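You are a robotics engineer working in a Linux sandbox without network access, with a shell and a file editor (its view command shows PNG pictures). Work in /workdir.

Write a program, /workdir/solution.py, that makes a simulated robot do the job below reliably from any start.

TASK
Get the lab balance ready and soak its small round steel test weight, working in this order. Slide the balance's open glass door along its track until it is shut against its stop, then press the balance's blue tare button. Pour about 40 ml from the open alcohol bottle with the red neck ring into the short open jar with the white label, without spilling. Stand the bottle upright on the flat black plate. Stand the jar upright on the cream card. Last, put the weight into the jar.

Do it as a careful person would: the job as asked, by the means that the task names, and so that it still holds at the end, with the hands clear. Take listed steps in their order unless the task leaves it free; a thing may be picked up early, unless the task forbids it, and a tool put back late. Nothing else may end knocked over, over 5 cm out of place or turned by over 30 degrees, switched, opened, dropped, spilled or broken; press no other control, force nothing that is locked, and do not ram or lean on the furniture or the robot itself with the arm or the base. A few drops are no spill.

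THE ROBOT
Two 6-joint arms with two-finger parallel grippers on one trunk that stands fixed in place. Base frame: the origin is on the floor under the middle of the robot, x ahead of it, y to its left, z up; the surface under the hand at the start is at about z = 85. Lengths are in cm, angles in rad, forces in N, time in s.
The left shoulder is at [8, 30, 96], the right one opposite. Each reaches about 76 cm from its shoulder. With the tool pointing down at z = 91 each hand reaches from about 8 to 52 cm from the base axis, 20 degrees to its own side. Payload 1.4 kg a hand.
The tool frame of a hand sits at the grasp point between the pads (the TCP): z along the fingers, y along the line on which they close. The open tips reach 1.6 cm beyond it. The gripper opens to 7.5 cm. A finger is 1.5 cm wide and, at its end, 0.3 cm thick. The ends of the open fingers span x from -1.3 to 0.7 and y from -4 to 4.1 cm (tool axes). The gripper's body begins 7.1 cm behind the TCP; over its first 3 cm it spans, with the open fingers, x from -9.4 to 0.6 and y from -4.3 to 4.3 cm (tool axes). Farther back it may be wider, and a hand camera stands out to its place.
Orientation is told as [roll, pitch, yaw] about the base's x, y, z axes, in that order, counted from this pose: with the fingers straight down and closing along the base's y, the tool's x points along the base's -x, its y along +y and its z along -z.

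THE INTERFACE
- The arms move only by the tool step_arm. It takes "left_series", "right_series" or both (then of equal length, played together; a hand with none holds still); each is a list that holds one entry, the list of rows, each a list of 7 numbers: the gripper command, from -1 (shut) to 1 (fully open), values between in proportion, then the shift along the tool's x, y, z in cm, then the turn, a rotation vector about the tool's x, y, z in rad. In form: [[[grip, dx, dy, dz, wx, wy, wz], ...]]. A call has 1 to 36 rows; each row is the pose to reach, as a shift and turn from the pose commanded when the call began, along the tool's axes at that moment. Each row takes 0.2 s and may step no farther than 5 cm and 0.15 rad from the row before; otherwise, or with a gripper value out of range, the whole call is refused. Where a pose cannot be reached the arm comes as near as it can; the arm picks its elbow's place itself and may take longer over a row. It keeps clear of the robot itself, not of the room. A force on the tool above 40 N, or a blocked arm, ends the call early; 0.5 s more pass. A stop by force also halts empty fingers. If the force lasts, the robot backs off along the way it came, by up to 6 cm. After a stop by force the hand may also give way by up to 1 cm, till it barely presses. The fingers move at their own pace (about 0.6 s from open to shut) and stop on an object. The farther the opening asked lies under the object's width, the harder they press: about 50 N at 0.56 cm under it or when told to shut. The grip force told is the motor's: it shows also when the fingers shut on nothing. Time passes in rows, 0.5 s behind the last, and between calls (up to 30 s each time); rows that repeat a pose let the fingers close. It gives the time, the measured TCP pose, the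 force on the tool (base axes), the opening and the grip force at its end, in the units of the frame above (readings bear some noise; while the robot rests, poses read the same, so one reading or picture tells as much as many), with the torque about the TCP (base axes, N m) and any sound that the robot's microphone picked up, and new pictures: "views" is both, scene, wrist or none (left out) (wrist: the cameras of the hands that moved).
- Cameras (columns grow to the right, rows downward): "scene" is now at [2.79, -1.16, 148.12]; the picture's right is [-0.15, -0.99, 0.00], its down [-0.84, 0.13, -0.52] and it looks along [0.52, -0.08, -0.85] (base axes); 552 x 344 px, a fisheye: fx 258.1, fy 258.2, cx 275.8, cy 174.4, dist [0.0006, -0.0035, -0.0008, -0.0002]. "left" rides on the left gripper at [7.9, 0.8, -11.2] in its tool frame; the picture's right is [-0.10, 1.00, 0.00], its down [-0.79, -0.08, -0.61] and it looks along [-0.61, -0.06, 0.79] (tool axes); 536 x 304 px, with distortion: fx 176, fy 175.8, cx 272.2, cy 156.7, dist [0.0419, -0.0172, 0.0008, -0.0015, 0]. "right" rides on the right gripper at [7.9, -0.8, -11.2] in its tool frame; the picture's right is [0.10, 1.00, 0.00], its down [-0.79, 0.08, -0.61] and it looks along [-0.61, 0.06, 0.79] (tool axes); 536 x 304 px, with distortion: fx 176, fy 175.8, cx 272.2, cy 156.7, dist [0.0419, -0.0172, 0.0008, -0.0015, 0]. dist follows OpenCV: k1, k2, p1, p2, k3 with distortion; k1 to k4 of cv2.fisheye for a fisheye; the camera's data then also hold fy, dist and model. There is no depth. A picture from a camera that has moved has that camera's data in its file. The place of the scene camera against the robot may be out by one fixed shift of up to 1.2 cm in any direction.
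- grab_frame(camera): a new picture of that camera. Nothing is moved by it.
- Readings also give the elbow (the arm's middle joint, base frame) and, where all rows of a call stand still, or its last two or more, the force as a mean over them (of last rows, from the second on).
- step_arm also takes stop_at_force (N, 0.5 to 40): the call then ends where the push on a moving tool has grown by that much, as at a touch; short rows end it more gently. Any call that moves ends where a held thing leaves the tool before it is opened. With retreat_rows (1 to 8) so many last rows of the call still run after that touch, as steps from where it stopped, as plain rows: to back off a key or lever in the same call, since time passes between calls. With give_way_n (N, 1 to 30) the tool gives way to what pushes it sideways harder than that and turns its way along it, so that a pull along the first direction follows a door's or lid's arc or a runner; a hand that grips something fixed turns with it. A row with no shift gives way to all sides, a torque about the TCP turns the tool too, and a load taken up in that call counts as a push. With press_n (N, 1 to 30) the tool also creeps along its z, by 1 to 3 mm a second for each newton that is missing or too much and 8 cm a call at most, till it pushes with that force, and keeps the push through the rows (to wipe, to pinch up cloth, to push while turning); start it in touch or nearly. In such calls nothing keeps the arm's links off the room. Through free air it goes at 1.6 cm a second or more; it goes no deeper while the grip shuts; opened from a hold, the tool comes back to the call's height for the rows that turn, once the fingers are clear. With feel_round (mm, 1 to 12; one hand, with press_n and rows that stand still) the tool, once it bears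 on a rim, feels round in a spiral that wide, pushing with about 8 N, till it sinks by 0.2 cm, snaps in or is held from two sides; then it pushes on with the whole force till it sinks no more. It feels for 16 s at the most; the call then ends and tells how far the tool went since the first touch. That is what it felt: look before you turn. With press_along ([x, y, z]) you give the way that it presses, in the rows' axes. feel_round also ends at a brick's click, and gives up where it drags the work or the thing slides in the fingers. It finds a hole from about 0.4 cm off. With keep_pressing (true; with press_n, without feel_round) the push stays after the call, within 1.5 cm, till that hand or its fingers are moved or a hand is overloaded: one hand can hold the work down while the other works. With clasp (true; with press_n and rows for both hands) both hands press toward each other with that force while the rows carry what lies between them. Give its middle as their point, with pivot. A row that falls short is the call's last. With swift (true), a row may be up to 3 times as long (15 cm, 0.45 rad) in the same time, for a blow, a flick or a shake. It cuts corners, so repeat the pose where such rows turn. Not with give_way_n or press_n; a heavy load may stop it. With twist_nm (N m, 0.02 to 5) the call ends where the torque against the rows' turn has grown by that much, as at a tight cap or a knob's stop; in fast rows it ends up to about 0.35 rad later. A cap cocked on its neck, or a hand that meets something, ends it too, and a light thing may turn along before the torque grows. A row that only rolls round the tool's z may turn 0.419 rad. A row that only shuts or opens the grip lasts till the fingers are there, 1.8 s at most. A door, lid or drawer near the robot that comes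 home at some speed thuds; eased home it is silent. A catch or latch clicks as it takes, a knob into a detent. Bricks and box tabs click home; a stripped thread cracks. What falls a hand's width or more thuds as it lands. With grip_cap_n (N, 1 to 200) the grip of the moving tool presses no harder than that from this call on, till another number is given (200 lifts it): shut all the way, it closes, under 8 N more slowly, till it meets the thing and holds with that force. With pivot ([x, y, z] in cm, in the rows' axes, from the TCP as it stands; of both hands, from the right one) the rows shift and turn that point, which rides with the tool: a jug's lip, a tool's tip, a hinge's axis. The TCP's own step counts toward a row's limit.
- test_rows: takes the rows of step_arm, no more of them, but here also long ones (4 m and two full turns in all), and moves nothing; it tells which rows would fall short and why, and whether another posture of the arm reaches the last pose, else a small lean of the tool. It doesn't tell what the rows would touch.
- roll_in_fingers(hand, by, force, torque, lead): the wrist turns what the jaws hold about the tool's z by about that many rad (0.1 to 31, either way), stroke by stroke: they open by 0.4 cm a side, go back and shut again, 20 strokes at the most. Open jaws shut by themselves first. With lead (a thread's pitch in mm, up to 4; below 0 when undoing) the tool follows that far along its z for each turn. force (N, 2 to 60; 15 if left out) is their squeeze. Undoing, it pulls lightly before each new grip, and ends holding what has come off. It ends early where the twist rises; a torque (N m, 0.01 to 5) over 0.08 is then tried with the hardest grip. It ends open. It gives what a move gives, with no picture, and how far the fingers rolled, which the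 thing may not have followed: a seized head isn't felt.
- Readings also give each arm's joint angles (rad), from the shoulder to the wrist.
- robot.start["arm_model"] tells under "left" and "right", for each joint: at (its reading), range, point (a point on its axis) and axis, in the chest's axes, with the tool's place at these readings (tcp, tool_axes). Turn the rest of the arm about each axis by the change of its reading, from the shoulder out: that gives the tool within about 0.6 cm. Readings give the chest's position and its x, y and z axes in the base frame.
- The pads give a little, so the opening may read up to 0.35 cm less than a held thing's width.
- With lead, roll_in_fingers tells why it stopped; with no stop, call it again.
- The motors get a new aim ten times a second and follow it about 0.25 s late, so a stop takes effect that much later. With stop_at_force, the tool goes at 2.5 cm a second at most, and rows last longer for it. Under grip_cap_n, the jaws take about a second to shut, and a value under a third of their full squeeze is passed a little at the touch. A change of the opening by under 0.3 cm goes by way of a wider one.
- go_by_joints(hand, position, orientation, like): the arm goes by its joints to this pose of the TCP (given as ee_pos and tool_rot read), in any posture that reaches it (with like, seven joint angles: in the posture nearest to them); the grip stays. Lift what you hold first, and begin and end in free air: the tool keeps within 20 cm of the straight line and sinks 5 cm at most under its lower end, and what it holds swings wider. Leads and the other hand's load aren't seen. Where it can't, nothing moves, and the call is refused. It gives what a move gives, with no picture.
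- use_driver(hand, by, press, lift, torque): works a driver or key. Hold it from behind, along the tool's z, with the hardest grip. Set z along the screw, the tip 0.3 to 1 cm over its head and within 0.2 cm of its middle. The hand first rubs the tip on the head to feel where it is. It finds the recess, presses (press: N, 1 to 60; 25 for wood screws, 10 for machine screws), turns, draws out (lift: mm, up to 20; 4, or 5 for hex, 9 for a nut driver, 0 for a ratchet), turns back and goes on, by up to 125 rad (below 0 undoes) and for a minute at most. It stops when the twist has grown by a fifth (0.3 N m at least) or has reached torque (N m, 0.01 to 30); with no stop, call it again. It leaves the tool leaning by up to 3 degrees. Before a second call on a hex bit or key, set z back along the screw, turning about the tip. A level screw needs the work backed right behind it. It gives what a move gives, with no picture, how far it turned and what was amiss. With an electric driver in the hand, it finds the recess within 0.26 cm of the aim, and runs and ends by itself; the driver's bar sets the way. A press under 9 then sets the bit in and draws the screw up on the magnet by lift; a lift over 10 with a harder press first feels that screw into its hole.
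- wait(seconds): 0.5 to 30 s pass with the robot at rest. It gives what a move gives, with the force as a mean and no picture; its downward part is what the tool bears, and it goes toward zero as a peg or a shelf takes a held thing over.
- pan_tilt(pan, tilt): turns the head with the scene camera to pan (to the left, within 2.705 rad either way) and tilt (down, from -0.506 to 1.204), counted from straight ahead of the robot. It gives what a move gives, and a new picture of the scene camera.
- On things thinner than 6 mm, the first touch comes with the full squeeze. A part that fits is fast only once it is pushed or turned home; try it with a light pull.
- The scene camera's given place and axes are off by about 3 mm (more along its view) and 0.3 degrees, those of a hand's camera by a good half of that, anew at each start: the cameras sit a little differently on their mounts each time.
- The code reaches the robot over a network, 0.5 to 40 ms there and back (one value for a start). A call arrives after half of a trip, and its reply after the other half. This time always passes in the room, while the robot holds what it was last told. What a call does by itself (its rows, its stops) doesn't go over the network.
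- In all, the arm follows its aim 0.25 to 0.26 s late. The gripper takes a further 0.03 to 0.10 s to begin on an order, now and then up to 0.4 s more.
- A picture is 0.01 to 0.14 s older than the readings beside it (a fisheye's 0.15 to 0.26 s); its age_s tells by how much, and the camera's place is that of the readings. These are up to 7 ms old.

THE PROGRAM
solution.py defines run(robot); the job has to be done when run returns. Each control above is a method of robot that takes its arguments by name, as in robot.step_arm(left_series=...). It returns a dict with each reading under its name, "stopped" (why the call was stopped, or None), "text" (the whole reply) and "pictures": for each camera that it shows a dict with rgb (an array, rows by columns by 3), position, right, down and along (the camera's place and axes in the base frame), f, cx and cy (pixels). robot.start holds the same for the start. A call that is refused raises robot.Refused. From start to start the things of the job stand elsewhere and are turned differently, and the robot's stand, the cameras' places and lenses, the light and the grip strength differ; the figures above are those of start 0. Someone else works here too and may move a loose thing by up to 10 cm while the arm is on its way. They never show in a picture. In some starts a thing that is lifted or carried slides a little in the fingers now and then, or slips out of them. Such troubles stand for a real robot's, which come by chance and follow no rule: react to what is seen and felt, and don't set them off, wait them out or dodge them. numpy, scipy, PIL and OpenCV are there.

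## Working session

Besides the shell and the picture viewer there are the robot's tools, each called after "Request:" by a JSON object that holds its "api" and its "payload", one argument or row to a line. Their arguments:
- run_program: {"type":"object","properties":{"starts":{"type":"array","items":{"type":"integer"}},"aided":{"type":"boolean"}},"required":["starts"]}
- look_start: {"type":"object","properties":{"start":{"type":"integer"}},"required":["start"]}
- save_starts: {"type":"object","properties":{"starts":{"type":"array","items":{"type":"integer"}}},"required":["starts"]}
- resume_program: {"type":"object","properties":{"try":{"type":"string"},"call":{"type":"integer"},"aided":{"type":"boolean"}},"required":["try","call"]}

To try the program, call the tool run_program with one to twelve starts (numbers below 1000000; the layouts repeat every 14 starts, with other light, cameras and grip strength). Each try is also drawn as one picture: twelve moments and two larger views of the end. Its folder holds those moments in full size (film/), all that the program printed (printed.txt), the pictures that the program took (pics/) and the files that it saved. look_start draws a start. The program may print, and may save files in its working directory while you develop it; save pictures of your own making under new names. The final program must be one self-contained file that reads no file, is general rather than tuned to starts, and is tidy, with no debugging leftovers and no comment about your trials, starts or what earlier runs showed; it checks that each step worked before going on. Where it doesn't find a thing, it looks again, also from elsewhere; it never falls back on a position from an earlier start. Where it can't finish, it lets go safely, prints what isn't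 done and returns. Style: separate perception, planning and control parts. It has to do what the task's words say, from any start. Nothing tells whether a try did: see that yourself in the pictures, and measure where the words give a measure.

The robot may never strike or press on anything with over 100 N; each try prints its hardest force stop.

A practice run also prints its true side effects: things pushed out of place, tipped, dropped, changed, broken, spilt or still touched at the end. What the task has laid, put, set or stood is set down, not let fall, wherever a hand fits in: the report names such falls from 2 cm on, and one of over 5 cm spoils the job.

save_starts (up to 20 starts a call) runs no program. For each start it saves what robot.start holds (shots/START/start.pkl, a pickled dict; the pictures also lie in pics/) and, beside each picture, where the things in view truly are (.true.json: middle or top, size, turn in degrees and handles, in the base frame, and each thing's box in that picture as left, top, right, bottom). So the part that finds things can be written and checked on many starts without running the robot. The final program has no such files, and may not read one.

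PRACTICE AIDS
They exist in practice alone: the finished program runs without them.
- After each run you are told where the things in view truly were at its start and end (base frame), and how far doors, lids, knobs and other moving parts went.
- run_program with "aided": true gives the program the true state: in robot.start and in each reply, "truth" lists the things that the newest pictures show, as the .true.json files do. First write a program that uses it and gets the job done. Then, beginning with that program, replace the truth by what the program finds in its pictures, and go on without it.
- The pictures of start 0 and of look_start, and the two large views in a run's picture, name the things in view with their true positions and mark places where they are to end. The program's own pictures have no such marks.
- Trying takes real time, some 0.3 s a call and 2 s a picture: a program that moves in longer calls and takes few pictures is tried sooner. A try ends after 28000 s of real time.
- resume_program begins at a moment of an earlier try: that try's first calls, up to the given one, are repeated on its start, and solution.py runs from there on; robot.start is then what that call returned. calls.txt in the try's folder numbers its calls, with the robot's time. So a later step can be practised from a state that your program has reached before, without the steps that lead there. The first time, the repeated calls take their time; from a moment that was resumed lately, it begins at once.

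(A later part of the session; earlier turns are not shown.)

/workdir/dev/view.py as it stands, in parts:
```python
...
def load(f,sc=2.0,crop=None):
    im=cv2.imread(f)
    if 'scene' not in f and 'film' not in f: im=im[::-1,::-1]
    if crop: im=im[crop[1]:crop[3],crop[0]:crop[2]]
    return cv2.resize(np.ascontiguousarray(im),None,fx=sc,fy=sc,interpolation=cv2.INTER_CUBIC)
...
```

```bash
cd /workdir/runs; awk '$1>=178' 031_start120/log.txt | cut -c1-190; cat 031_start120/printed.txt
```

```text
178 stand:2300/confirm L fin+95 pla+81 bot+56 bal+97 | d 0.07 0.0
179 stand:2285/confirm S bot+57 jar+72 wei!16 bal+93 bea+72 but+95 kno+80
179   find weight scene False [47.22 38.86 85.  ]   [0.17 1.  ]
179   find card scene False [50.51  7.41 85.  ]   [0. 0.]
179   TAKE jar left 5.0 head -13.14 lean 50.0
181 stand:2288/holding/travel/confirm L fin+93 car+90 jar+48 pla+89 bot+63 bal+88 bea?85 kno+92 | d 0.15 0.1
183 stand:2288/holding/travel/confirm L fin+91 jar!37 car+80 pla+89 bot+43 bal+75 bea?43 | d 0.10 0.1
183   find jar left False [54.42 18.69 85.  ]   [0.38 0.59]
184 stand:2288/holding/travel/confirm S car+83 bot+65 pla+87 jar?75 bal+92 bea+75 but+95 kno+80
184   find jar left False [54.44 18.69 85.  ]   [0.76 0.2 ]
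186   find jar scene True [54.44 18.69 85.  ] [54.6 18.8 85. ] 0.0 [0.75 1.  ]
187 stand:2288/holding/confirm S car+85 bot+63 pla+86 jar+75 wei+83 bal+93 bea+74 but+95 kno+80
187   TAKE jar left 5.0 head -12.94 lean 50.0
189 stand:2288/holding/travel/confirm L fin+93 wei+82 jar+52 car+96 bal+91 but?03 | d 0.06 0.1
191 stand:2288/holding/travel/confirm L fin+93 wei+79 jar+51 car+85 bal+69 bea+82 | d 0.07 0.1
193 stand:2288/holding/_grip:2074/align/confirm L fin+94 jar+51 car+85 pla+89 bot+55 bal?70 bea+58 | d 0.07 0.1
193   align True [ 0.05  0.05 -0.08] [-0.05  0.44 -0.15]
195 stand:2288/holding/_grip:2077/align/confirm L fin+91 jar+69 car+87 pla+84 bot+55 bal?79 bea+64 | d 0.03 0.0
195   align True [-0.02  0.04 -0.04] [-0.05 -0.08  0.14]
197 stand:2288/holding/_grip:2077/align/confirm L fin+92 jar+62 car+97 bal?83 pla+78 bot+69 bea+82 | d 0.04 0.0
197   align True [-0.07 -0.12 -0.01] [-0.03  0.07 -0.24]
200 stand:2288/holding/_grip:2082 L jar+60 car+96 bal?78 pla+90 bot+69 bea+76 | d 0.08 0.0 | tilt 0.1 z 2.05
202 stand:2298/travel/_carry L jar+55 car+82 pla+91 bot+59 bal+77 bea+63 | d 0.13 0.0 | tilt 1.0 z -0.02
207   find jar scene True [53.32 14.26 85.  ] [53.21 14.45 85.  ] 0.0 [0.69 1.  ]
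208 stand:2285/confirm S car+83 bot+64 pla+83 jar+68 wei+83 bal+93 bea+74 but+95 kno+80
208   TAKE jar left 5.0 head -18.18 lean 50.0
210 stand:2288/holding/travel/confirm L fin+95 wei+80 jar+52 car+93 bal+83 but?16 | d 0.10 0.1
212 stand:2288/holding/travel/confirm L fin+95 wei+83 jar+50 car+86 pla+95 bot+64 bal?61 bea+49 | d 0.08 0.0
214 stand:2288/holding/_grip:2074/align/confirm L fin+83 jar+44 car+83 pla+87 bot+46 bal+77 bea+55 | d 0.10 0.0
214   align True [ 0.22 -0.04  0.08] [-0.08 -0.14 -0.17]
218 stand:2288/holding/_grip:2077/align/confirm L fin+80 jar+66 car+89 pla+86 bot+53 bal?77 bea+67 | d 0.03 0.0
221 stand:2288/holding/_grip:2077/align/confirm L fin+80 jar+62 car+90 pla+82 bot+66 bal?80 bea+77 | d 0.03 0.0
221   align True [ 0.07 -0.04  0.08] [ 0.11 -0.26 -0.  ]
224 stand:2288/holding/_grip:2077/align/confirm L fin+79 jar+59 car+90 pla+91 bot+64 bal?79 bea+81 | d 0.07 0.1
224   align True [ 0.03 -0.1  -0.02] [-0.11  0.08 -0.35]
227 stand:2288/holding/_grip:2082 L jar+56 car+88 pla+89 bot+62 bal+76 bea+75 | d 0.09 0.0 | tilt 0.3 z 2.20
229 stand:2298/travel/_carry L jar+57 car+74 pla+88 bot+57 bal+78 bea+70 | d 0.08 0.1 | tilt 0.2 z 2.25
231 stand:2298/align/confirm L jar+55 car+81 pla+89 bot+61 bal+87 bea?44 | d 0.15 0.0 | tilt 0.4 z 2.41
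231   align True [0.18 0.18 0.18] [ 0.09 -0.39  0.1 ]
234 stand:2299/set_down:2104/align L jar+53 car+82 pla+83 bot+57 bal+84 bea+52 | d 0.08 0.0 | tilt 0.3 z 0.80
234   align True [ 0.08 -0.06  0.07] [ 0.   -0.3  -0.08]
236 stand:2299/set_down:2107 L jar+57 car+83 pla+85 bot+64 bal+81 bea+53 | d 0.07 0.0 | tilt 0.5 z -0.07
240 stand:2300/confirm L fin+89 car+83 jar+62 pla+93 bot+66 bal+74 | d 0.09 0.0
241 soak/holding/confirm S jar+55 car+67 bot+65 pla+86 bal+90 bea+76 but+96 kno+81
241   find weight scene False [47.23 38.92 85.  ]   [0. 0.]
241   TAKE weight left 5.0 head 12.24 lean 30.0
244 soak/holding/travel/confirm L fin+96 wei+83 car+84 jar+61 pla+97 bot+69 bal?76 bea+80 | d 0.12 0.1
246 soak/holding/travel/confirm L fin+92 wei+92 car+93 jar+51 bal+84 but?07 | d 0.17 0.1
248 soak/holding/_grip:2074/align/confirm L fin+96 wei+86 car+86 bal?95 but+64 kno+73 | d 0.10 0.0
248   align True [-0.08  0.12  0.05] [0.14 0.06 0.31]
252 soak/holding/_grip:2077/align/confirm L fin+96 wei+87 bal?94 but?74 kno+97 | d 0.04 0.0
252   align True [0.06 0.04 0.04] [ 0.21 -0.23  0.04]
254 soak/holding/_grip:2077/align/confirm L fin+96 wei+68 bal?86 but?79 | d 0.01 0.0
254   align True [-0.11 -0.01 -0.05] [0.04 0.03 0.  ]
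257 soak/holding/_grip:2082 L wei+92 bal+86 but?38 | d 0.03 0.0 | tilt 4.4 z 2.00
259 soak/_dip:2328/travel/confirm L wei+90 car+83 jar+50 pla+81 bea+72 | d 0.10 0.1 | tilt 2.7 z 2.34
261 soak/_dip:2328/travel/confirm L wei+95 car+77 jar+50 pla+87 bot+69 bal?89 bea+67 but?39 | d 0.14 0.0 | tilt 1.0 z 2.20
263 soak/_dip:2328/confirm L wei+95 car+81 jar?50 pla+86 bot+78 bal+76 | d 0.09 0.0 | tilt 0.4 z 2.19
264 soak/_dip:2328/confirm S jar+75 car+73 bot+66 pla+83 bal+91 bea+73 but+94 kno+80 | tilt 0.4 z 2.20
269 soak/_dip:2333/align/confirm L wei+93 car+80 jar+45 pla+82 bot+73 bal+87 bea+67 but!29 kno+71 | d 0.05 0.1 | tilt 0.3 z 10.43
269   align True [ 0.06 -0.12  0.09] [-0.25 -0.02 -0.25]
273 soak/_dip:2333/align/confirm L wei+92 car+78 jar+45 pla+84 bot+66 bal+84 bea+72 but!27 kno+72 | d 0.08 0.0 | tilt 0.2 z 8.92
273   align True [-0.07  0.05 -0.1 ] [-0.01 -0.3   0.19]
277 soak/_dip:2333/align/confirm L car+75 jar!40 pla+87 bot+70 bal+83 bea+57 but!28 kno+76 | d 0.10 0.0 | tilt 0.6 z 6.80
277   find jar left True [50.4   6.9  85.03] [50.72  6.84 85.  ] 0.0 [0.45 0.85]
280 soak/_dip:2333/align/confirm L car+78 jar+47 pla+84 bot+68 bal+87 bea+65 but!29 kno+68 | d 0.03 0.0 | tilt 0.5 z 6.86
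280   align True [-0.05 -0.03 -0.02] [ 0.31  0.17 -0.16]
284 soak/_dip:2333/align/confirm L car+74 jar+44 pla+85 bot+69 bal+85 bea+64 but!28 kno+67 | d 0.10 0.1 | tilt 0.1 z 5.15
284   align True [-0.03 -0.05  0.09] [ 0.05 -0.21 -0.23]
289 review/confirm S car+83 jar+46 bot+62 pla+84 bal+93 bea+75 but+95 kno+77
 31 !! shut_door/_push_door:2185 None ['heard: thud']
129   POUR (True, array([54.31, 18.57, 85.  ])) 2.0 -13.28 -58.28 2.8 tilt 81.57
recovered
calls 289 pics 120 cpu 134
```

```bash
cd /workdir/runs; awk '$1>=225' 031_start119/log.txt | cut -c1-190; cat 031_start119/printed.txt; cd ../dev; python3 - <<'E'
import pickle
L=pickle.load(open('/workdir/runs/031_start113/log.pkl','rb'))
for i in range(173,184):
    t,r,a=L[i]; print(i,t,a['tool'],r.get('right_opening'),r.get('right_grip_force'),r.get('right_ee_pos'),r.get('stopped'))
E
```

```text
228 stand:2300/confirm L fin+79 jar+66 car+98 pla+88 bot?75 bal+74 bea+52 kno+69 | d 0.07 0.1
229 soak/holding/confirm S car+91 pla+90 bot+66 bal+91 bea+60 but+94 kno+86
229   find weight scene False [51.15 17.03 85.  ]   [0. 0.]
229   TAKE weight left 3.8 head -16.03 lean 50.0
232 soak/holding/travel/confirm L fin+95 jar+67 car+93 pla+84 bot+77 bal+81 | d 0.09 0.1
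233 soak/holding/travel/confirm S jar+64 car+95 bot+66 pla+90 bal+94 bea+57 but+94 kno+86
233   find weight scene False [51.11 17.06 85.  ]   [0. 0.]
235 soak/holding/travel/confirm L fin+89 wei+74 car+94 jar+66 bal+77 pla+88 bot+74 bea+91 | d 0.14 0.1
238 soak/holding/_grip:2074/align/confirm L fin+96 wei+85 car+89 jar+64 bal+84 pla+96 bot+79 bea+89 but+79 | d 0.06 0.0
238   align True [-0.08  0.11 -0.03] [ 0.15  0.21 -0.08]
240 soak/holding/_grip:2077/align/confirm L fin+95 wei+71 car+91 jar+71 bal+80 bot+74 bea+53 | d 0.05 0.0
240   align True [-0.07  0.11  0.06] [0.09 0.15 0.02]
244 soak/holding/_grip:2077/align/confirm L fin+94 wei+75 car+91 jar+67 bal+87 bot+69 bea+80 | d 0.03 0.0
248 soak/holding/_grip:2077/align/confirm L fin+94 wei+74 car+90 jar+65 bal+84 bot+68 | d 0.05 0.0
248   align True [-0.03 -0.08  0.06] [-0.03 -0.2   0.06]
251 soak/holding/_grip:2082 L wei+81 car+94 jar+71 bal+88 bot+74 bea+88 | d 0.05 0.0 | tilt 0.8 z 1.90
253 soak/_dip:2328/travel/confirm L wei+75 car+95 jar+67 bal+79 pla+87 bot+73 bea+87 | d 0.06 0.0 | tilt 0.6 z 2.16
255 soak/_dip:2328/travel/confirm L wei+79 car+96 jar+68 pla+93 bot+78 bal+89 bea+81 | d 0.05 0.0 | tilt 0.3 z 2.32
257 soak/_dip:2328/confirm L wei+76 car+98 jar+71 pla+92 bot+73 bal+77 kno+73 | d 0.08 0.0 | tilt 0.1 z 2.11
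260 soak/_dip:2333/align/confirm L wei+68 jar+62 pla+90 bot+67 bal+91 bea+68 kno+99 | d 0.10 0.0 | tilt 0.2 z 10.20
260   align True [ 0.06 -0.02 -0.13] [ 0.23  0.   -0.1 ]
264 soak/_dip:2333/align/confirm L wei+82 jar+54 pla+87 bot+73 bal+91 bea+66 | d 0.05 0.0 | tilt 0.2 z 8.95
264   align True [-0.05 -0.09 -0.07] [-0.05 -0.09 -0.01]
268 soak/_dip:2333/align/confirm L wei+72 car+96 jar+45 pla+88 bot+77 bal+91 bea+68 | d 0.21 0.1 | tilt 0.2 z 6.80
271 soak/_dip:2333/align/confirm L wei+78 car?99 jar+49 pla+89 bot+78 bal+91 bea+73 | d 0.12 0.0 | tilt 0.1 z 7.06
271   align True [0.09 0.04 0.14] [ 0.02 -0.06  0.1 ]
275 soak/_dip:2333/align/confirm L wei!47 car+99 jar+48 pla+92 bot+74 bal+87 bea+77 | d 0.24 0.0 | tilt 5.1 z 4.92
279 soak/_dip:2333/align/confirm L wei+71 car+99 jar+49 pla+88 bot+78 bal+86 bea+66 | d 0.12 0.0 | tilt 3.8 z 5.60
283 soak/_dip:2333/align/confirm L wei!54 car+99 jar+53 pla+90 bot+73 bal+85 bea+86 | d 0.07 0.0 | tilt 6.2 z 4.83
283   align False [ 0.5   0.1  -0.62] [0.28 0.14 0.16]
286 soak/_dip:2328/travel/confirm L wei+75 car+81 jar+66 pla+88 bot+71 bal+82 kno+94 | d 0.13 0.1 | tilt 4.2 z 2.37
288 soak/_dip:2328/travel/confirm L wei+77 car+96 jar+68 pla+91 bot+79 bal+87 kno+78 | d 0.13 0.1 | tilt 5.0 z 2.30
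290 soak/_dip:2328/confirm L wei+84 car+97 jar+64 pla+89 bot+75 bal+79 kno+73 | d 0.09 0.1 | tilt 5.2 z 1.98
295 soak/_dip:2333/align/confirm L wei+68 jar+63 bot+70 pla+91 bal+91 bea+72 kno+95 | d 0.07 0.1 | tilt 5.1 z 10.33
295   align True [ 0.    0.04 -0.1 ] [ 0.28  0.19 -0.1 ]
299 soak/_dip:2333/align/confirm L wei+65 jar+57 bot+72 pla+88 bal+93 bea+64 kno+97 | d 0.08 0.0 | tilt 5.0 z 8.83
303 soak/_dip:2333/align/confirm L wei+76 jar+53 bot+70 pla+88 bal+91 bea+63 kno+97 | d 0.14 0.1 | tilt 4.9 z 9.32
307 soak/_dip:2333/align/confirm L wei+77 jar+59 bot+73 pla+90 bal+92 bea+58 kno+95 | d 0.05 0.0 | tilt 5.1 z 9.02
307   align True [-0.01  0.   -0.07] [ 0.11 -0.01  0.06]
311 soak/_dip:2333/align/confirm L wei!60 car+97 jar+45 bot+80 pla+90 bal+88 bea+61 kno+95 | d 0.06 0.0 | tilt 5.2 z 6.72
314 soak/_dip:2333/align/confirm L wei+72 car?99 jar+48 bot+83 pla+89 bal+87 bea+63 kno+97 | d 0.04 0.0 | tilt 5.1 z 6.93
314   align True [-0.08 -0.01 -0.02] [ 0.02  0.12 -0.2 ]
316 soak/_dip:2333/align/confirm L wei!62 jar+52 car+99 pla+91 bot+77 bal+93 bea+84 kno?94 | d 0.04 0.0 | tilt 5.0 z 5.20
316   align True [-0.04 -0.03  0.14] [-0.23 -0.05  0.12]
321 review/confirm S jar!25 car+87 bot+66 pla+90 bal+95 bea+57 but+94 kno+86
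321   find jar scene True [ 51.12 -14.37  85.03] [ 53.44 -14.07  85.  ] 0.0 [0.65 1.  ]
321   TAKE jar left 5.0 head -42.89 lean 50.0
324 review/stand:2288/holding/travel/confirm L fin+83 car+91 jar+64 bal+79 pla+90 bot+79 bea+86 but+85 | d 0.10 0.1
326 review/stand:2288/holding/travel/confirm L fin+95 car+91 jar+61 bal+75 pla+89 bot+77 bea?80 | d 0.10 0.0
329 review/stand:2288/holding/_grip:2074/align/confirm L fin+81 car+92 jar+74 pla+90 bot+78 bal+82 bea+55 kno+67 | d 0.10 0.0
329   align True [ 0.09 -0.13  0.01] [-0.47 -0.4  -0.05]
333 review/stand:2288/holding/_grip:2077/align/confirm L fin+74 car+91 jar+55 pla+90 bot+77 bal?89 bea+69 kno+97 | d 0.12 0.1
333   align True [-0.08  0.01  0.14] [ 0.03 -0.02 -0.01]
337 review/stand:2288/holding/_grip:2077/align/confirm L fin+76 car+92 jar+52 pla+90 bot+72 bal?89 | d 0.28 0.0
341 review/stand:2288/holding/_grip:2077/align/confirm L fin+77 car+95 jar+49 pla+89 bot+72 bal?87 | d 0.11 0.0
341   align True [-0.08  0.14  0.03] [0.31 0.32 0.08]
344 review/stand:2288/holding/_grip:2082 L jar+52 car+97 bot+79 pla+91 bal?85 | d 0.17 0.0 | tilt 1.6 z 1.28
346 review/stand:2298/align/confirm L jar+55 car+98 pla+90 bot+82 bal?85 | d 0.18 0.0 | tilt 0.5 z 2.02
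346   align True [ 0.13  0.09 -0.21] [ 0.24  0.44 -0.22]
350 review/stand:2299/set_down:2104/align L jar+52 car+97 pla+93 bot+81 bal?85 | d 0.06 0.0 | tilt 0.1 z 0.55
350   align True [-0.06 -0.02 -0.18] [ 0.04 -0.08 -0.07]
352 review/stand:2299/set_down:2107 L jar+52 car+94 pla+93 bot+79 bal?91 | d 0.18 0.0 | tilt 0.2 z -0.11
356 review/stand:2300/confirm L fin+79 car+96 jar+73 pla+91 bot?73 bal+82 bea+70 kno+69 | d 0.10 0.0
 56   press False
142   POUR (True, array([48.13,  3.17, 85.  ])) 2.15 23.13 -21.87 2.3 tilt 81.87
321   find jar scene True [ 51.12 -14.37  85.03] [ 53.44 -14.07  85.  ] 0.0 [0.65 1.  ]
calls 357 pics 132 cpu 150
173 stand:2288/holding/_grip:2077/_shut_on step_arm 5.41 15.6 [59.02, 13.58, 89.96] None
174 stand:2288/holding/_grip:2081 step_arm 5.41 16.1 [59.13, 13.53, 92.01] None
175 stand:2288/holding/_grip:2082 grab_frame None None None None
176 stand:2298/travel/_carry step_arm 5.41 16.0 [55.01, 11.92, 92.23] None
177 stand:2298/travel/_carry grab_frame None None None None
178 stand:2298/travel/_carry step_arm 4.64 17.1 [52.24, 10.87, 93.09] None
179 recover step_arm 4.64 16.7 [52.23, 10.86, 93.09] None
180 recover step_arm 7.49 0.1 [52.09, 10.83, 92.95] None
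181 recover step_arm 7.49 0.2 [47.02, 6.14, 93.44] None
182 recover/search/withdraw/travel step_arm 7.49 0.0 [18.71, -50.07, 100.91] None
183 recover/search/head_pictures pan_tilt 7.49 0.0 [18.71, -50.07, 100.91] None
```

```bash
cd /workdir; cat src/2b_plan.py
```

```text
OPEN = 7.5
# How each thing is taken: the opening, the leans to try with what each costs, and the approach's length.
GRIPS = {
    "bottle": (OPEN, {68: 0.0, 62: 0.3, 74: 0.5}, 7.0),
    "jar": (OPEN, {50: 0.0, 58: 0.1, 61: 0.3, 40: 0.4, 66: 1.2}, 7.0),
    "weight": (5.0, {30: 0.0, 22: 0.2, 38: 0.1, 44: 0.3, 50: 0.6, 56: 1.2}, 4.5),
}
HEAD_PINCH, BODY_PINCH = np.array([0.15, 0.0, 1.2]), np.array([0.0, 0.0, 0.9])
KNOB_BY_FINGERS = np.array([-0.3, 0.0, 0.85])
CARRYING_HEIGHT = 2.2

Grasp = namedtuple("Grasp", "score side foot near pose")
Placing = namedtuple("Placing", "score heading")
Resting = namedtuple("Resting", "score spot R")
Reach = namedtuple("Reach", "score side R")


def grasp_pose(name, foot, heading, lean):
    R = aim(heading, lean)
    if name == "weight":
        return Pose(foot + UP * WEIGHT_HEAD - R @ HEAD_PINCH, R)
    height = max(6.8 if name == "bottle" else 4.6, 3.9 - (R @ CAMERA_STALK[-1][:3])[2])
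    return Pose(foot + UP * height + 0.2 * compass(heading), R)


def side_grasp_pose(weight, turn, lean, cant):
    """The fingers round the body of the lying weight: leaning along its axis, and canted about it."""
    axis = weight.R[:, 2]
    R = rot(axis * cant) @ aim(bearing(axis) + turn, lean)
    return Pose(weight.p + WEIGHT_MIDDLE * axis - R @ BODY_PINCH, R)


def near_look_pose(point, R):
    return Pose(point + 2 * UP - 7 * R[:, 2], R)


def backed_off(name, pose):
    """The pose from which the fingers slide round a thing, or to which they leave it."""
    fingers = pose.R[:, 2]
    return shifted(pose, -GRIPS[name][2] * (fingers if name == "weight" else unit(level(fingers)) - 0.1 * UP))


def behind_knob(balance, R, gap, out=0.0):
    """The pose in which the side of the shut fingers touches the back of the knob."""
    return Pose(balance.knob(gap) + balance.axes @ (-1.05, out, 0) - R @ KNOB_BY_FINGERS, R)


def over_button(balance, R, height):
    """The pose that has the leading corner of the shut fingertips this high over the button's middle."""
    normal = balance.axes @ Balance.PANEL_NORMAL
    corner = np.array([np.clip(-2.5 * R[:, 0] @ normal, -0.55, 0.55), 0, 1.55])
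    return Pose(balance.place(Balance.BUTTON) + height * normal - R @ corner, R)


class Pour(namedtuple("Pour", "score heading way lift")):
    """Tipping the bottle along the level direction way, its lip ending lift above the jar's mouth."""

    def pose(self, hold, jar, tilt):
        upright, degrees = hold.upright(self.heading), np.asarray(tilt) / DEG
        lip = hold.foot + SHAPES["bottle"].height * hold.axis + LIP_RADIUS * upright.T @ self.way
        back = np.interp(degrees, (0, 30, 55, 70), (8.0, 5.0, 1.8, 0.6))
        above = (np.interp(degrees, (0, 30, 55, 70, 78), (6.2, 6.2, 2.8, 0.7, 0))
                 + np.interp(degrees, (0, 55), (0, self.lift)))
        place = jar + UP * (SHAPES["jar"].height + above[..., None]) - self.way * back[..., None]
        R = rot(np.asarray(tilt)[..., None] * np.cross(UP, self.way)) @ upright
        return Pose(place - R @ lip, R)


class Dip(namedtuple("Dip", "score R")):
    """Lowering the held weight through the jar's mouth with these tool axes."""

    def poses(self, hold, jar):
        """The pose just above the mouth, and the deepest one at which the fingers can still let go."""
        depth, mouth = mouth_fit(hold, WIDTHS["weight"] + 0.3, self.R, MOUTH_RADIUS - 0.45)
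        deep = Pose(jar + UP * SHAPES["jar"].height - mouth, self.R)
        return shifted(deep, UP * (depth + 1.5)), deep


def best_of(options):
    options = [option for option in options if option is not None]
    return max(options, key=lambda option: option.score) if options else None


def parked(kinematics):
    """Where a hand waits: beside its shoulder, out of the other's way and of the head's view."""
    heading = 60 * DEG * np.sign(kinematics.base[1])
    return Pose(level(kinematics.base) + 24 * compass(heading) + UP * (BENCH + 16), aim(heading, 28 * DEG))


def sweep(kinematics, a, b):
    """A path from a to b that swings about the shoulder."""
    base = level(kinematics.base)
    first, turn = bearing(a.p - base), wrap(bearing(b.p - base) - bearing(a.p - base))
    back, radii = rot(-UP * turn), norm(level(np.array([a.p, b.p]) - base))
    straight = through(a, Pose(base + back @ (b.p - base), back @ b.R))
    s = np.linspace(0, 1, max(len(straight.p), int(abs(turn) * max(*radii, 20) / 1.5) + 2))
    radius = np.interp(s, (0, 1), radii)
    points = np.stack([base[0] + radius * np.cos(first + s * turn), base[1] + radius * np.sin(first + s * turn),
                       a.p[2] + s * (b.p[2] - a.p[2])], -1)
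    return Pose(points, rot(s[:, None] * turn * UP) @ rot(s[:, None] * rotvec(back @ b.R @ a.R.T)) @ a.R)


def by_joints(kinematics, a, b):
    """A path from a to b on which all joints turn evenly."""
    first, last = kinematics.joints(a), kinematics.joints(b)
    angles = np.linspace(first, last, int(abs(last - first).max() / 0.1) + 2)
    return through(a, *[kinematics.forward(q)[0] for q in angles[1:-1]], b)


class Planner:
    """Chooses hands, poses and paths that are in reach and clear of what the world holds."""

    def __init__(self, world):
        self.world, self.kinematics = world, world.kinematics

    def slack(self, side, path):
        return self.kinematics[side].posture(path, self.world.offsets[side])[0].min()

    def room(self, side, path, opening, hold=None, skip=()):
        """The room at each pose of a path, in cm; a joint near its end counts as little room."""
        balls = hand_balls(opening)
        if hold is not None:
            balls, skip = np.vstack([balls, hold.balls()]), skip + (hold.name,)
        slack, links = self.kinematics[side].posture(path, self.world.offsets[side])
        points = np.concatenate([path.p[:, None] + np.einsum("nij,kj->nki", path.R, balls[:, :3]), links], 1)
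        radii = np.r_[balls[:, 3], np.full(links.shape[1], LINK_RADIUS)]
        known = np.minimum(self.world.distance(points, skip), points[..., 2] - BENCH + 1.0) - radii
        # The clutter also holds the room that is merely hidden, so it may be grazed as a last resort.
        clutter = self.world.clutter.distance(points) - radii
        return np.minimum(np.minimum(known, np.maximum(clutter, 0.7 + 0.2 * clutter)).min(1), (slack - 0.03) * 25)

    def headings(self, side, point, span, step):
        """Headings round the straight one from the shoulder, each with its offset in degrees."""
        straight = self.kinematics[side].heading_to(point)
        return [(straight + offset * DEG, abs(offset)) for offset in range(-span, span + 1, step)]

    def lookouts(self, side, point):
        """Poses in free air from which the hand's camera looks over the bench toward a point."""
        base, straight = level(self.kinematics[side].base), self.kinematics[side].heading_to(point)
        for turn, reach, lean, height in ((0, 30, 28, 17), (-8, 36, 42, 20), (12, 27, 22, 15), (-18, 27, 32, 18),
                                          (6, 23, 15, 14), (20, 33, 38, 22)):
            heading = straight + turn * DEG
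            pose = Pose(base + reach * compass(heading) + UP * (BENCH + height), aim(heading, lean * DEG))
            if self.room(side, through(pose, pose), OPEN).min() > 2.5:
                yield pose

    def escape(self, side, start, opening, hold=None):
        """The end of the short straight move, backward or upward, that gains most room."""
        def worth(end):
            room = self.room(side, through(start, end, spacing=1.5), opening, hold)
            return room.min() + 0.3 * min(room[-1], 4)

        back = bearing(-start.R[:, 2])
        return max((shifted(start, 6 * unit(compass(back + turn * DEG) + rise * UP))
                    for rise, turn in product((0.2, 0.8, 5), (0, -35, 35, -70, 70))), key=worth)

    def _detour(self, side, pose, height, reach, style):
        base = level(self.kinematics[side].base)
        out = level(pose.p - base)
        far = base + unit(out) * min(norm(out), reach) + UP * max(pose.p[2], height)
        R = aim(bearing(out), 55 * DEG) if style == "straighten" else pose.R
        corner = level(far) + UP * pose.p[2] if style == "back" else level(pose.p) + UP * far[2]
        return [pose] + ([Pose(corner, pose.R)] if style in ("back", "up") else []) + [Pose(far, R)]

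    def route(self, side, start, goal, opening, hold=None, lowest=0.0):
        """The cheapest path with room to spare, or None. A held thing stays upright, and low where it can."""
        if hold is None:
            heights, styles = BENCH + np.array([0, 12, 17, 22]), ("slant", "up", "back", "straighten")
        else:
            under = (hold.balls()[:, :3] @ start.R[2]).min()
            heights, styles = BENCH - under + np.array([CARRYING_HEIGHT, 6, 12, 16]), ("up", "back")
        options = []
        for height, reach, first, last in product(heights, (99, 58, 50, 42, 34, 26), styles, styles):
            out = self._detour(side, start, max(height, lowest), reach, first)
            back = self._detour(side, goal, max(height, lowest), reach, last)[::-1]
            corners = np.array([pose.p for pose in out + back])
            cost = norm(np.diff(corners, axis=0)).sum() + 6 * ((first == "straighten") + (last == "straighten"))
            options.append((round(cost + (3 * height if hold else 0), 2), out, back))
        best, tried = (-np.inf, None), set()
        for cost, out, back in sorted(options, key=lambda option: option[0]):
            key = tuple(np.round([pose.p for pose in out + back], 1).ravel()) + (cost,)
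            if key in tried:
                continue
            tried.add(key)
            middle = sweep(self.kinematics[side], out[-1], back[0])
            if self.slack(side, middle) < 0.05 and (hold is None or hold.name == "weight"):
                middle = by_joints(self.kinematics[side], out[-1], back[0])
            parts = [through(*out), middle, through(*back)]
            path = Pose(np.concatenate([x.p for x in parts]), np.concatenate([x.R for x in parts]))
            room, gone = self.room(side, path, opening, hold), lengths_along(path)
            wanted = np.minimum(2.5, np.minimum(room[0] + 0.2 * gone, room[-1] + 0.2 * (gone[-1] - gone)) - 0.3)
            spare = (room - wanted).min()
            if spare >= 0:
                return path
            if spare > best[0] and room.min() > min(0.6, room[0] - 0.2, room[-1] - 0.2):
                best = (spare, path)
        return best[1]

    def door(self):
        """The hand and tool axes with which to push the door shut by its knob."""
        balance, options = self.world.balance, []
        for side, offset, lean in product(SIDES, range(-35, 36, 5), (70, 78, 86, 94)):
            R = aim(bearing(-balance.axes[:, 1]) + offset * DEG, lean * DEG)
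            corners = (balance.gap + 1.5, 6), (balance.gap + 1.5, 0), (-2, 0), (0, 6)
            path = through(*[behind_knob(balance, R, gap, out) for gap, out in corners], spacing=3)
            room = self.room(side, shifted(path, 1.5 * balance.axes[:, 1]), 3.0, skip=("knob",)).min()
            reach = (self.slack(side, shifted(path, -0.6 * balance.axes[:, 1])) - 0.03) * 25
            if min(room, reach) > 0.5:
                options.append(Reach(min(room, 1.5) + min(reach / 2, 3) - abs(offset) / 12 - abs(lean - 78) / 40,
                                     side, R))
        return best_of(options)

    def button(self):
        """The hand and tool axes with which to press the tare button with shut fingertips."""
        balance, options = self.world.balance, []
        normal = balance.axes @ Balance.PANEL_NORMAL
        for side in SIDES:
            for (heading, offset), lean, roll in product(self.headings(side, balance.place(Balance.BUTTON), 45, 15),
                                                         range(20, 71, 5), (0, -40, 40, -80, 80)):
                R = aim(heading, lean * DEG, roll * DEG)
                path = through(over_button(balance, R, 4), over_button(balance, R, 0), spacing=4)
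                slack = self.slack(side, shifted(path, -1.5 * normal))
                if slack > 0.12:
                    room = self.room(side, shifted(path, 2 * normal), 0.0).min()
                    around = self.room(side, path, 3.0, skip=("balance",)).min()
                    slant = np.arccos(-R[:, 2] @ normal) / DEG
                    if min(room, around) > 0.7:
                        options.append(Reach(min(room, 1.6) + min(around, 3) + min(slack * 6, 2) - slant / 20
                                             - abs(roll) / 80 - offset / 90, side, R))
        return best_of(options)

    def near_look(self, point):
        """The hand and tool axes with which to see a point on the bench from near by."""
        options = []
        for side, lean in product(SIDES, (40, 50, 58)):
            for heading, offset in self.headings(side, point, 45, 15):
                pose = near_look_pose(point, aim(heading, lean * DEG))
                room = self.room(side, through(pose, pose), OPEN).min()
                if room > 1:
                    options.append(Reach(min(room, 2.5) - offset / 60 - lean / 60
                                         - norm(point - self.kinematics[side].base) / 20, side, pose.R))
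        return best_of(options)

    def _grasp(self, side, name, poses):
        """The best of these (pose, cost) for taking a thing."""
        options = []
        for pose, cost in poses:
            path = through(backed_off(name, pose), pose, shifted(pose, 2.5 * UP), spacing=2.5)
            room = self.room(side, path, GRIPS[name][0], skip=(name,)).min()
            if room > 0.3:
                options.append(Grasp(min(room, 2.5) - cost, side, self.world.things[name].p, at(path, 0), pose))
        return best_of(options)

    def _grasps(self, side, name):
        """For each way of holding a thing, the best grasp by this hand and what that way costs."""
        thing = self.world.things[name]
        if lies(thing):
            for turn, lean in product((0, np.pi), range(-35, 56, 5)):
                yield self._grasp(side, name, [(side_grasp_pose(thing, turn, lean * DEG, cant * DEG), abs(cant) / 40)
                                               for cant in (0, -8, 8)]), 0.0
        else:
            for lean, cost in GRIPS[name][1].items():
                yield self._grasp(side, name, [(grasp_pose(name, thing.p, heading, lean * DEG), offset / 60)
                                               for heading, offset in self.headings(side, thing.p, 48, 8)]), cost

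    def take(self, name, uses):
        """The best grasp of a thing after which each of uses(planner, side, hold) still has a plan."""
        options = []
        for side in SIDES:
            for grasp, cost in self._grasps(side, name):
                if grasp is not None:
                    plans = [use(self, side, Hold.of(name, self.world.things[name], grasp.pose)) for use in uses]
                    if all(plans):
                        scores = [grasp.score] + [plan.score for plan in plans]
                        options.append(grasp._replace(score=min(scores) + np.mean(scores) - 2 * cost))
        return best_of(options)

    def righting(self, side, hold):
        """Where and how to set the held weight down so nearly upright that it comes to rest on its foot.

        If the hold does not allow that, it is laid down with its head toward the shoulder for a better one.
        """
        spots, base, options = self.world.free_spots("weight"), self.kinematics[side].base, []
        ways = 0.4 * norm(spots - self.world.things["weight"].p) + norm(spots - base)
        tilts = np.r_[-98:-81:8, -28:29:7, 82:99:8]
        for spot in spots[np.argsort(ways)[:3]]:
            uprights = [hold.upright(heading) for heading, _ in self.headings(side, spot, 105, 15)]
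            poses = hold.over(spot, np.vstack([rot(np.outer(tilts * DEG, R[:, 1])) @ R for R in uprights]))
            rooms = np.minimum(*(self.room(side, shifted(poses, lift * UP), GRIPS["weight"][0], skip=("weight",))
                                 for lift in (0, 4)))
            axes = poses.R @ hold.axis
            costs = np.where(axes[:, 2] > 0.5, 11 * (1 - axes[:, 2]),
                             4 + 2 * axes @ unit(level(spot - base)) + 3 * abs(axes[:, 2]))
            options += [Resting(min(room, 2) - cost, spot, R)
                        for room, cost, R in zip(rooms, costs, poses.R) if room > 0.8]
        return best_of(options)

    def fetching(self, side, hold):
        """Where and how to stand the held thing so that it is within easier reach of both hands."""
        spots = self.world.free_spots(hold.name)
        farther = np.max([norm(spots - kinematics.base) for kinematics in self.kinematics.values()], 0)
        for spot in spots[np.argsort(farther)[:12]]:
            plan = self._standing(side, hold, spot)
            if plan is not None:
                return Resting(plan.score, spot, hold.upright(plan.heading))
        return None

    def placing(self, side, hold):
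        """How this hand can stand the held thing on its support."""
        return self._standing(side, hold, self.world.top(SUPPORTS[hold.name]))

    def _standing(self, side, hold, foot):
        """The best heading for this hand to stand the held thing on a point and leave it."""
        options = []
        for heading, offset in self.headings(side, foot, 48, 8):
            pose = hold.standing(foot, heading)
            path = through(shifted(pose, 2 * UP), pose, backed_off(hold.name, pose), spacing=2.5)
            room = min(self.room(side, path, GRIPS[hold.name][0], skip=(hold.name,)).min(),
                       self.room(side, at(path, slice(1)), GRIPS[hold.name][0], hold).min() + 0.5)
            if room > 0.3:
                options.append(Placing(min(room, 2.5) - offset / 60, heading))
        return best_of(options)

    def dipping(self, side, hold):
        """The best way for this hand to lower the held weight into the jar."""
        jar, options = self.world.things["jar"].p, []
        for heading, offset in self.headings(side, jar, 40, 8):
            dip = Dip(0, hold.upright(heading))
            room = self.room(side, through(*dip.poses(hold, jar), spacing=3.5), 3.0, hold, skip=("jar",)).min()
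            if room > 0.3:
                options.append(dip._replace(score=min(room, 2.5) - offset / 60))
        return best_of(options)

    def pour(self, side, hold):
        """The best way to tip the held bottle over the jar, with the stream clear of the fingers."""
        jar, tilts, options = self.world.things["jar"].p, np.array([0, 15, 30, 45, 55, 65, 72, 80, 86]) * DEG, []
        for (heading, offset), turn, forward in product(self.headings(side, jar, 75, 15), (-1, 1), (25, 35, 45)):
            for lift in (1.8, 2.3, 2.8, 3.3, 3.8):
                plan = Pour(0, heading, compass(heading + turn * (90 - forward) * DEG), lift)
                path = plan.pose(hold, jar, tilts)
                slack = self.slack(side, path)
                if slack < 0.12:
                    break
                if self.room(side, path, 6.2, hold).min() > 0.8:
                    room = self.room(side, path, 6.2, hold, skip=("jar",)).min()
                    options.append(plan._replace(score=min(room, 2.5) + min(slack * 4, 1.2) - 1.2 - offset / 150
                                                 - (lift - 1.8) / 2 - max(0, 40 - forward) / 25))
                    break
        return best_of(options)
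```

```bash
cd /workdir/dev; export MALLOC_TRIM_THRESHOLD_=1000000000 MALLOC_MMAP_THRESHOLD_=1000000000; cat V.py; python3 - <<'E'
import pickle
L=pickle.load(open('/workdir/runs/031_start119/log.pkl','rb'))
for i in list(range(264,286))+list(range(307,322)):
    t,r,a=L[i]
    if a['tool']!='grab_frame': print(i,t[-30:],a['tool'],r.get('left_opening'),r.get('left_ft_force'),r.get('left_ee_pos'),r.get('left_tool_rot'),r.get('stopped'))
E
python3 V.py 031_start119 3 1 - 260 271 275 279 283 314 316 321 356
```

```text
# V.py RUN ncols scale name|- idx...   overlays of the logged estimates (name: crop round that thing)
from g1 import *
def load(run):
    d=sorted(glob.glob(f'/workdir/runs/{run}*'))[0]; L=pickle.load(open(d+'/log.pkl','rb')); last=None
    for i,(t,r,a) in enumerate(L):
        if 'left_ee_pos' in r: last=r
        r['_readings']=last if last is not r else None
        for p in (r.get('pictures') or {}).values():
            if p.get('rgb') is None: p['rgb']=cv2.imdecode(p['png'],1)
    return L
def draw(L,i,sc,name,w=420,h=460,marks=True):
    t,r,a=L[i]; k,p=list(r['pictures'].items())[0]; v=View(p); im=big(v,sc); e=r.get('est')
    if e:
        cam=Pose(*e['camera'])
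        for n,q in e['things'].items():
            if marks: overlay(im,v,cam,BODIES[n],Pose(*q),sc,{True:(0,255,0),False:(0,0,255),None:(0,200,255)}[e['seen'].get(n)])
    if name!='-' and e: im=cut(im,v,v.pixels(within(cam,carried(Pose(*e['things'][name]),BODIES[name].middle))),sc,w,h)
    elif k!='scene': im=np.ascontiguousarray(im[::-1,::-1])
    cv2.putText(im,'%d %s'%(i,t[-40:]),(4,14),0,.45,(0,255,255),1,cv2.LINE_AA); return im
if __name__=='__main__':
    L=load(sys.argv[1]); sc=float(sys.argv[3])
    grid([draw(L,abs(int(i)),sc,sys.argv[4],marks=int(i)>0) for i in sys.argv[5:]],int(sys.argv[2]))
265 soak/_dip:2333/align step_arm 1.43 [4.9, -5.7, 0.9] [50.63, -15.0, 97.22] [0.003, -0.927, -0.801] None
266 soak/_dip:2333/align step_arm 1.43 [3.5, -2.7, -0.9] [50.28, -15.12, 97.19] [0.005, -0.927, -0.81] None
267 soak/_dip:2333/align step_arm 1.43 [-1.1, 0.6, -2.3] [50.52, -14.9, 97.28] [-0.005, -0.929, -0.794] None
269 soak/_dip:2333/align step_arm 1.43 [-6.5, 5.1, -2.1] [50.71, -14.83, 97.41] [0.012, -0.929, -0.812] None
270 soak/_dip:2333/align step_arm 1.43 [-4.8, 6.0, -2.2] [50.64, -15.02, 97.5] [0.004, -0.93, -0.801] None
272 soak/_dip:2333/align step_arm 1.43 [5.6, -4.2, -0.2] [50.5, -15.16, 95.12] [-0.002, -0.923, -0.799] None
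273 soak/_dip:2333/align step_arm 1.43 [-0.5, -0.6, -3.0] [50.64, -14.93, 95.15] [0.002, -0.923, -0.799] None
274 soak/_dip:2333/align step_arm 1.43 [12.3, -11.0, -0.3] [50.62, -15.27, 95.99] [0.008, -0.944, -0.805] None
276 soak/_dip:2333/align step_arm 1.43 [-4.4, 4.0, -2.2] [50.58, -14.84, 95.77] [0.002, -0.925, -0.803] None
277 soak/_dip:2333/align step_arm 1.43 [-2.8, 3.6, -2.0] [50.73, -14.9, 95.86] [0.002, -0.927, -0.801] None
278 soak/_dip:2333/align step_arm 1.43 [2.2, -2.4, 0.7] [50.83, -15.32, 96.29] [0.007, -0.943, -0.808] None
280 soak/_dip:2333/align step_arm 1.43 [5.8, -5.2, 0.4] [50.51, -15.18, 95.19] [-0.004, -0.925, -0.794] None
281 soak/_dip:2333/align step_arm 1.43 [-0.3, -0.5, -3.3] [50.71, -15.05, 95.4] [0.005, -0.93, -0.805] None
282 soak/_dip:2333/align step_arm 1.43 [6.7, -7.0, -1.3] [50.56, -14.99, 95.55] [0.005, -0.925, -0.801] None
284 soak/_dip:2342 step_arm 1.43 [-5.6, 6.4, -3.8] [50.45, -14.87, 100.65] [0.002, -0.92, -0.796] None
285 soak/_dip:2328/travel/_carry step_arm 1.43 [-2.3, 2.0, -1.5] [32.26, 1.33, 92.87] [0.152, -0.977, -0.92] None
308 soak/_dip:2333/align step_arm 1.43 [4.5, -4.9, 0.4] [50.41, -14.81, 97.82] [0.164, -0.984, -0.93] None
309 soak/_dip:2333/align step_arm 1.43 [4.8, -4.1, -0.2] [50.26, -14.83, 97.48] [0.162, -0.981, -0.93] None
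310 soak/_dip:2333/align step_arm 1.43 [-0.7, 1.4, -4.4] [50.2, -14.72, 97.46] [0.169, -0.975, -0.932] None
312 soak/_dip:2333/align step_arm 1.43 [1.0, -0.7, -1.5] [50.44, -14.91, 98.01] [0.166, -0.993, -0.932] None
313 soak/_dip:2333/align step_arm 1.43 [4.5, -3.8, 0.7] [50.16, -14.86, 97.67] [0.164, -0.981, -0.934] None
315 soak/_dip:2333/align step_arm 1.43 [1.2, 0.0, 0.9] [50.22, -14.91, 95.9] [0.162, -0.986, -0.927] None
317 soak/_dip:2340/_let_go_in_jar step_arm 1.94 [1.7, -1.2, 2.0] [50.37, -15.09, 96.11] [0.169, -1.0, -0.932] None
318 soak/_dip:2340/_let_go_in_jar step_arm 0.0 [-0.5, 0.3, 0.9] [50.42, -15.1, 96.16] [0.167, -1.002, -0.93] None
319 soak/_dip:2342 step_arm 0.0 [-2.5, 1.4, 0.1] [50.66, -15.12, 101.98] [0.173, -1.026, -0.934] None
320 iew/stand_down/withdraw/travel step_arm 0.0 [2.3, 1.7, 2.9] [17.71, 51.45, 101.64] [0.007, -0.525, 1.016] None
```

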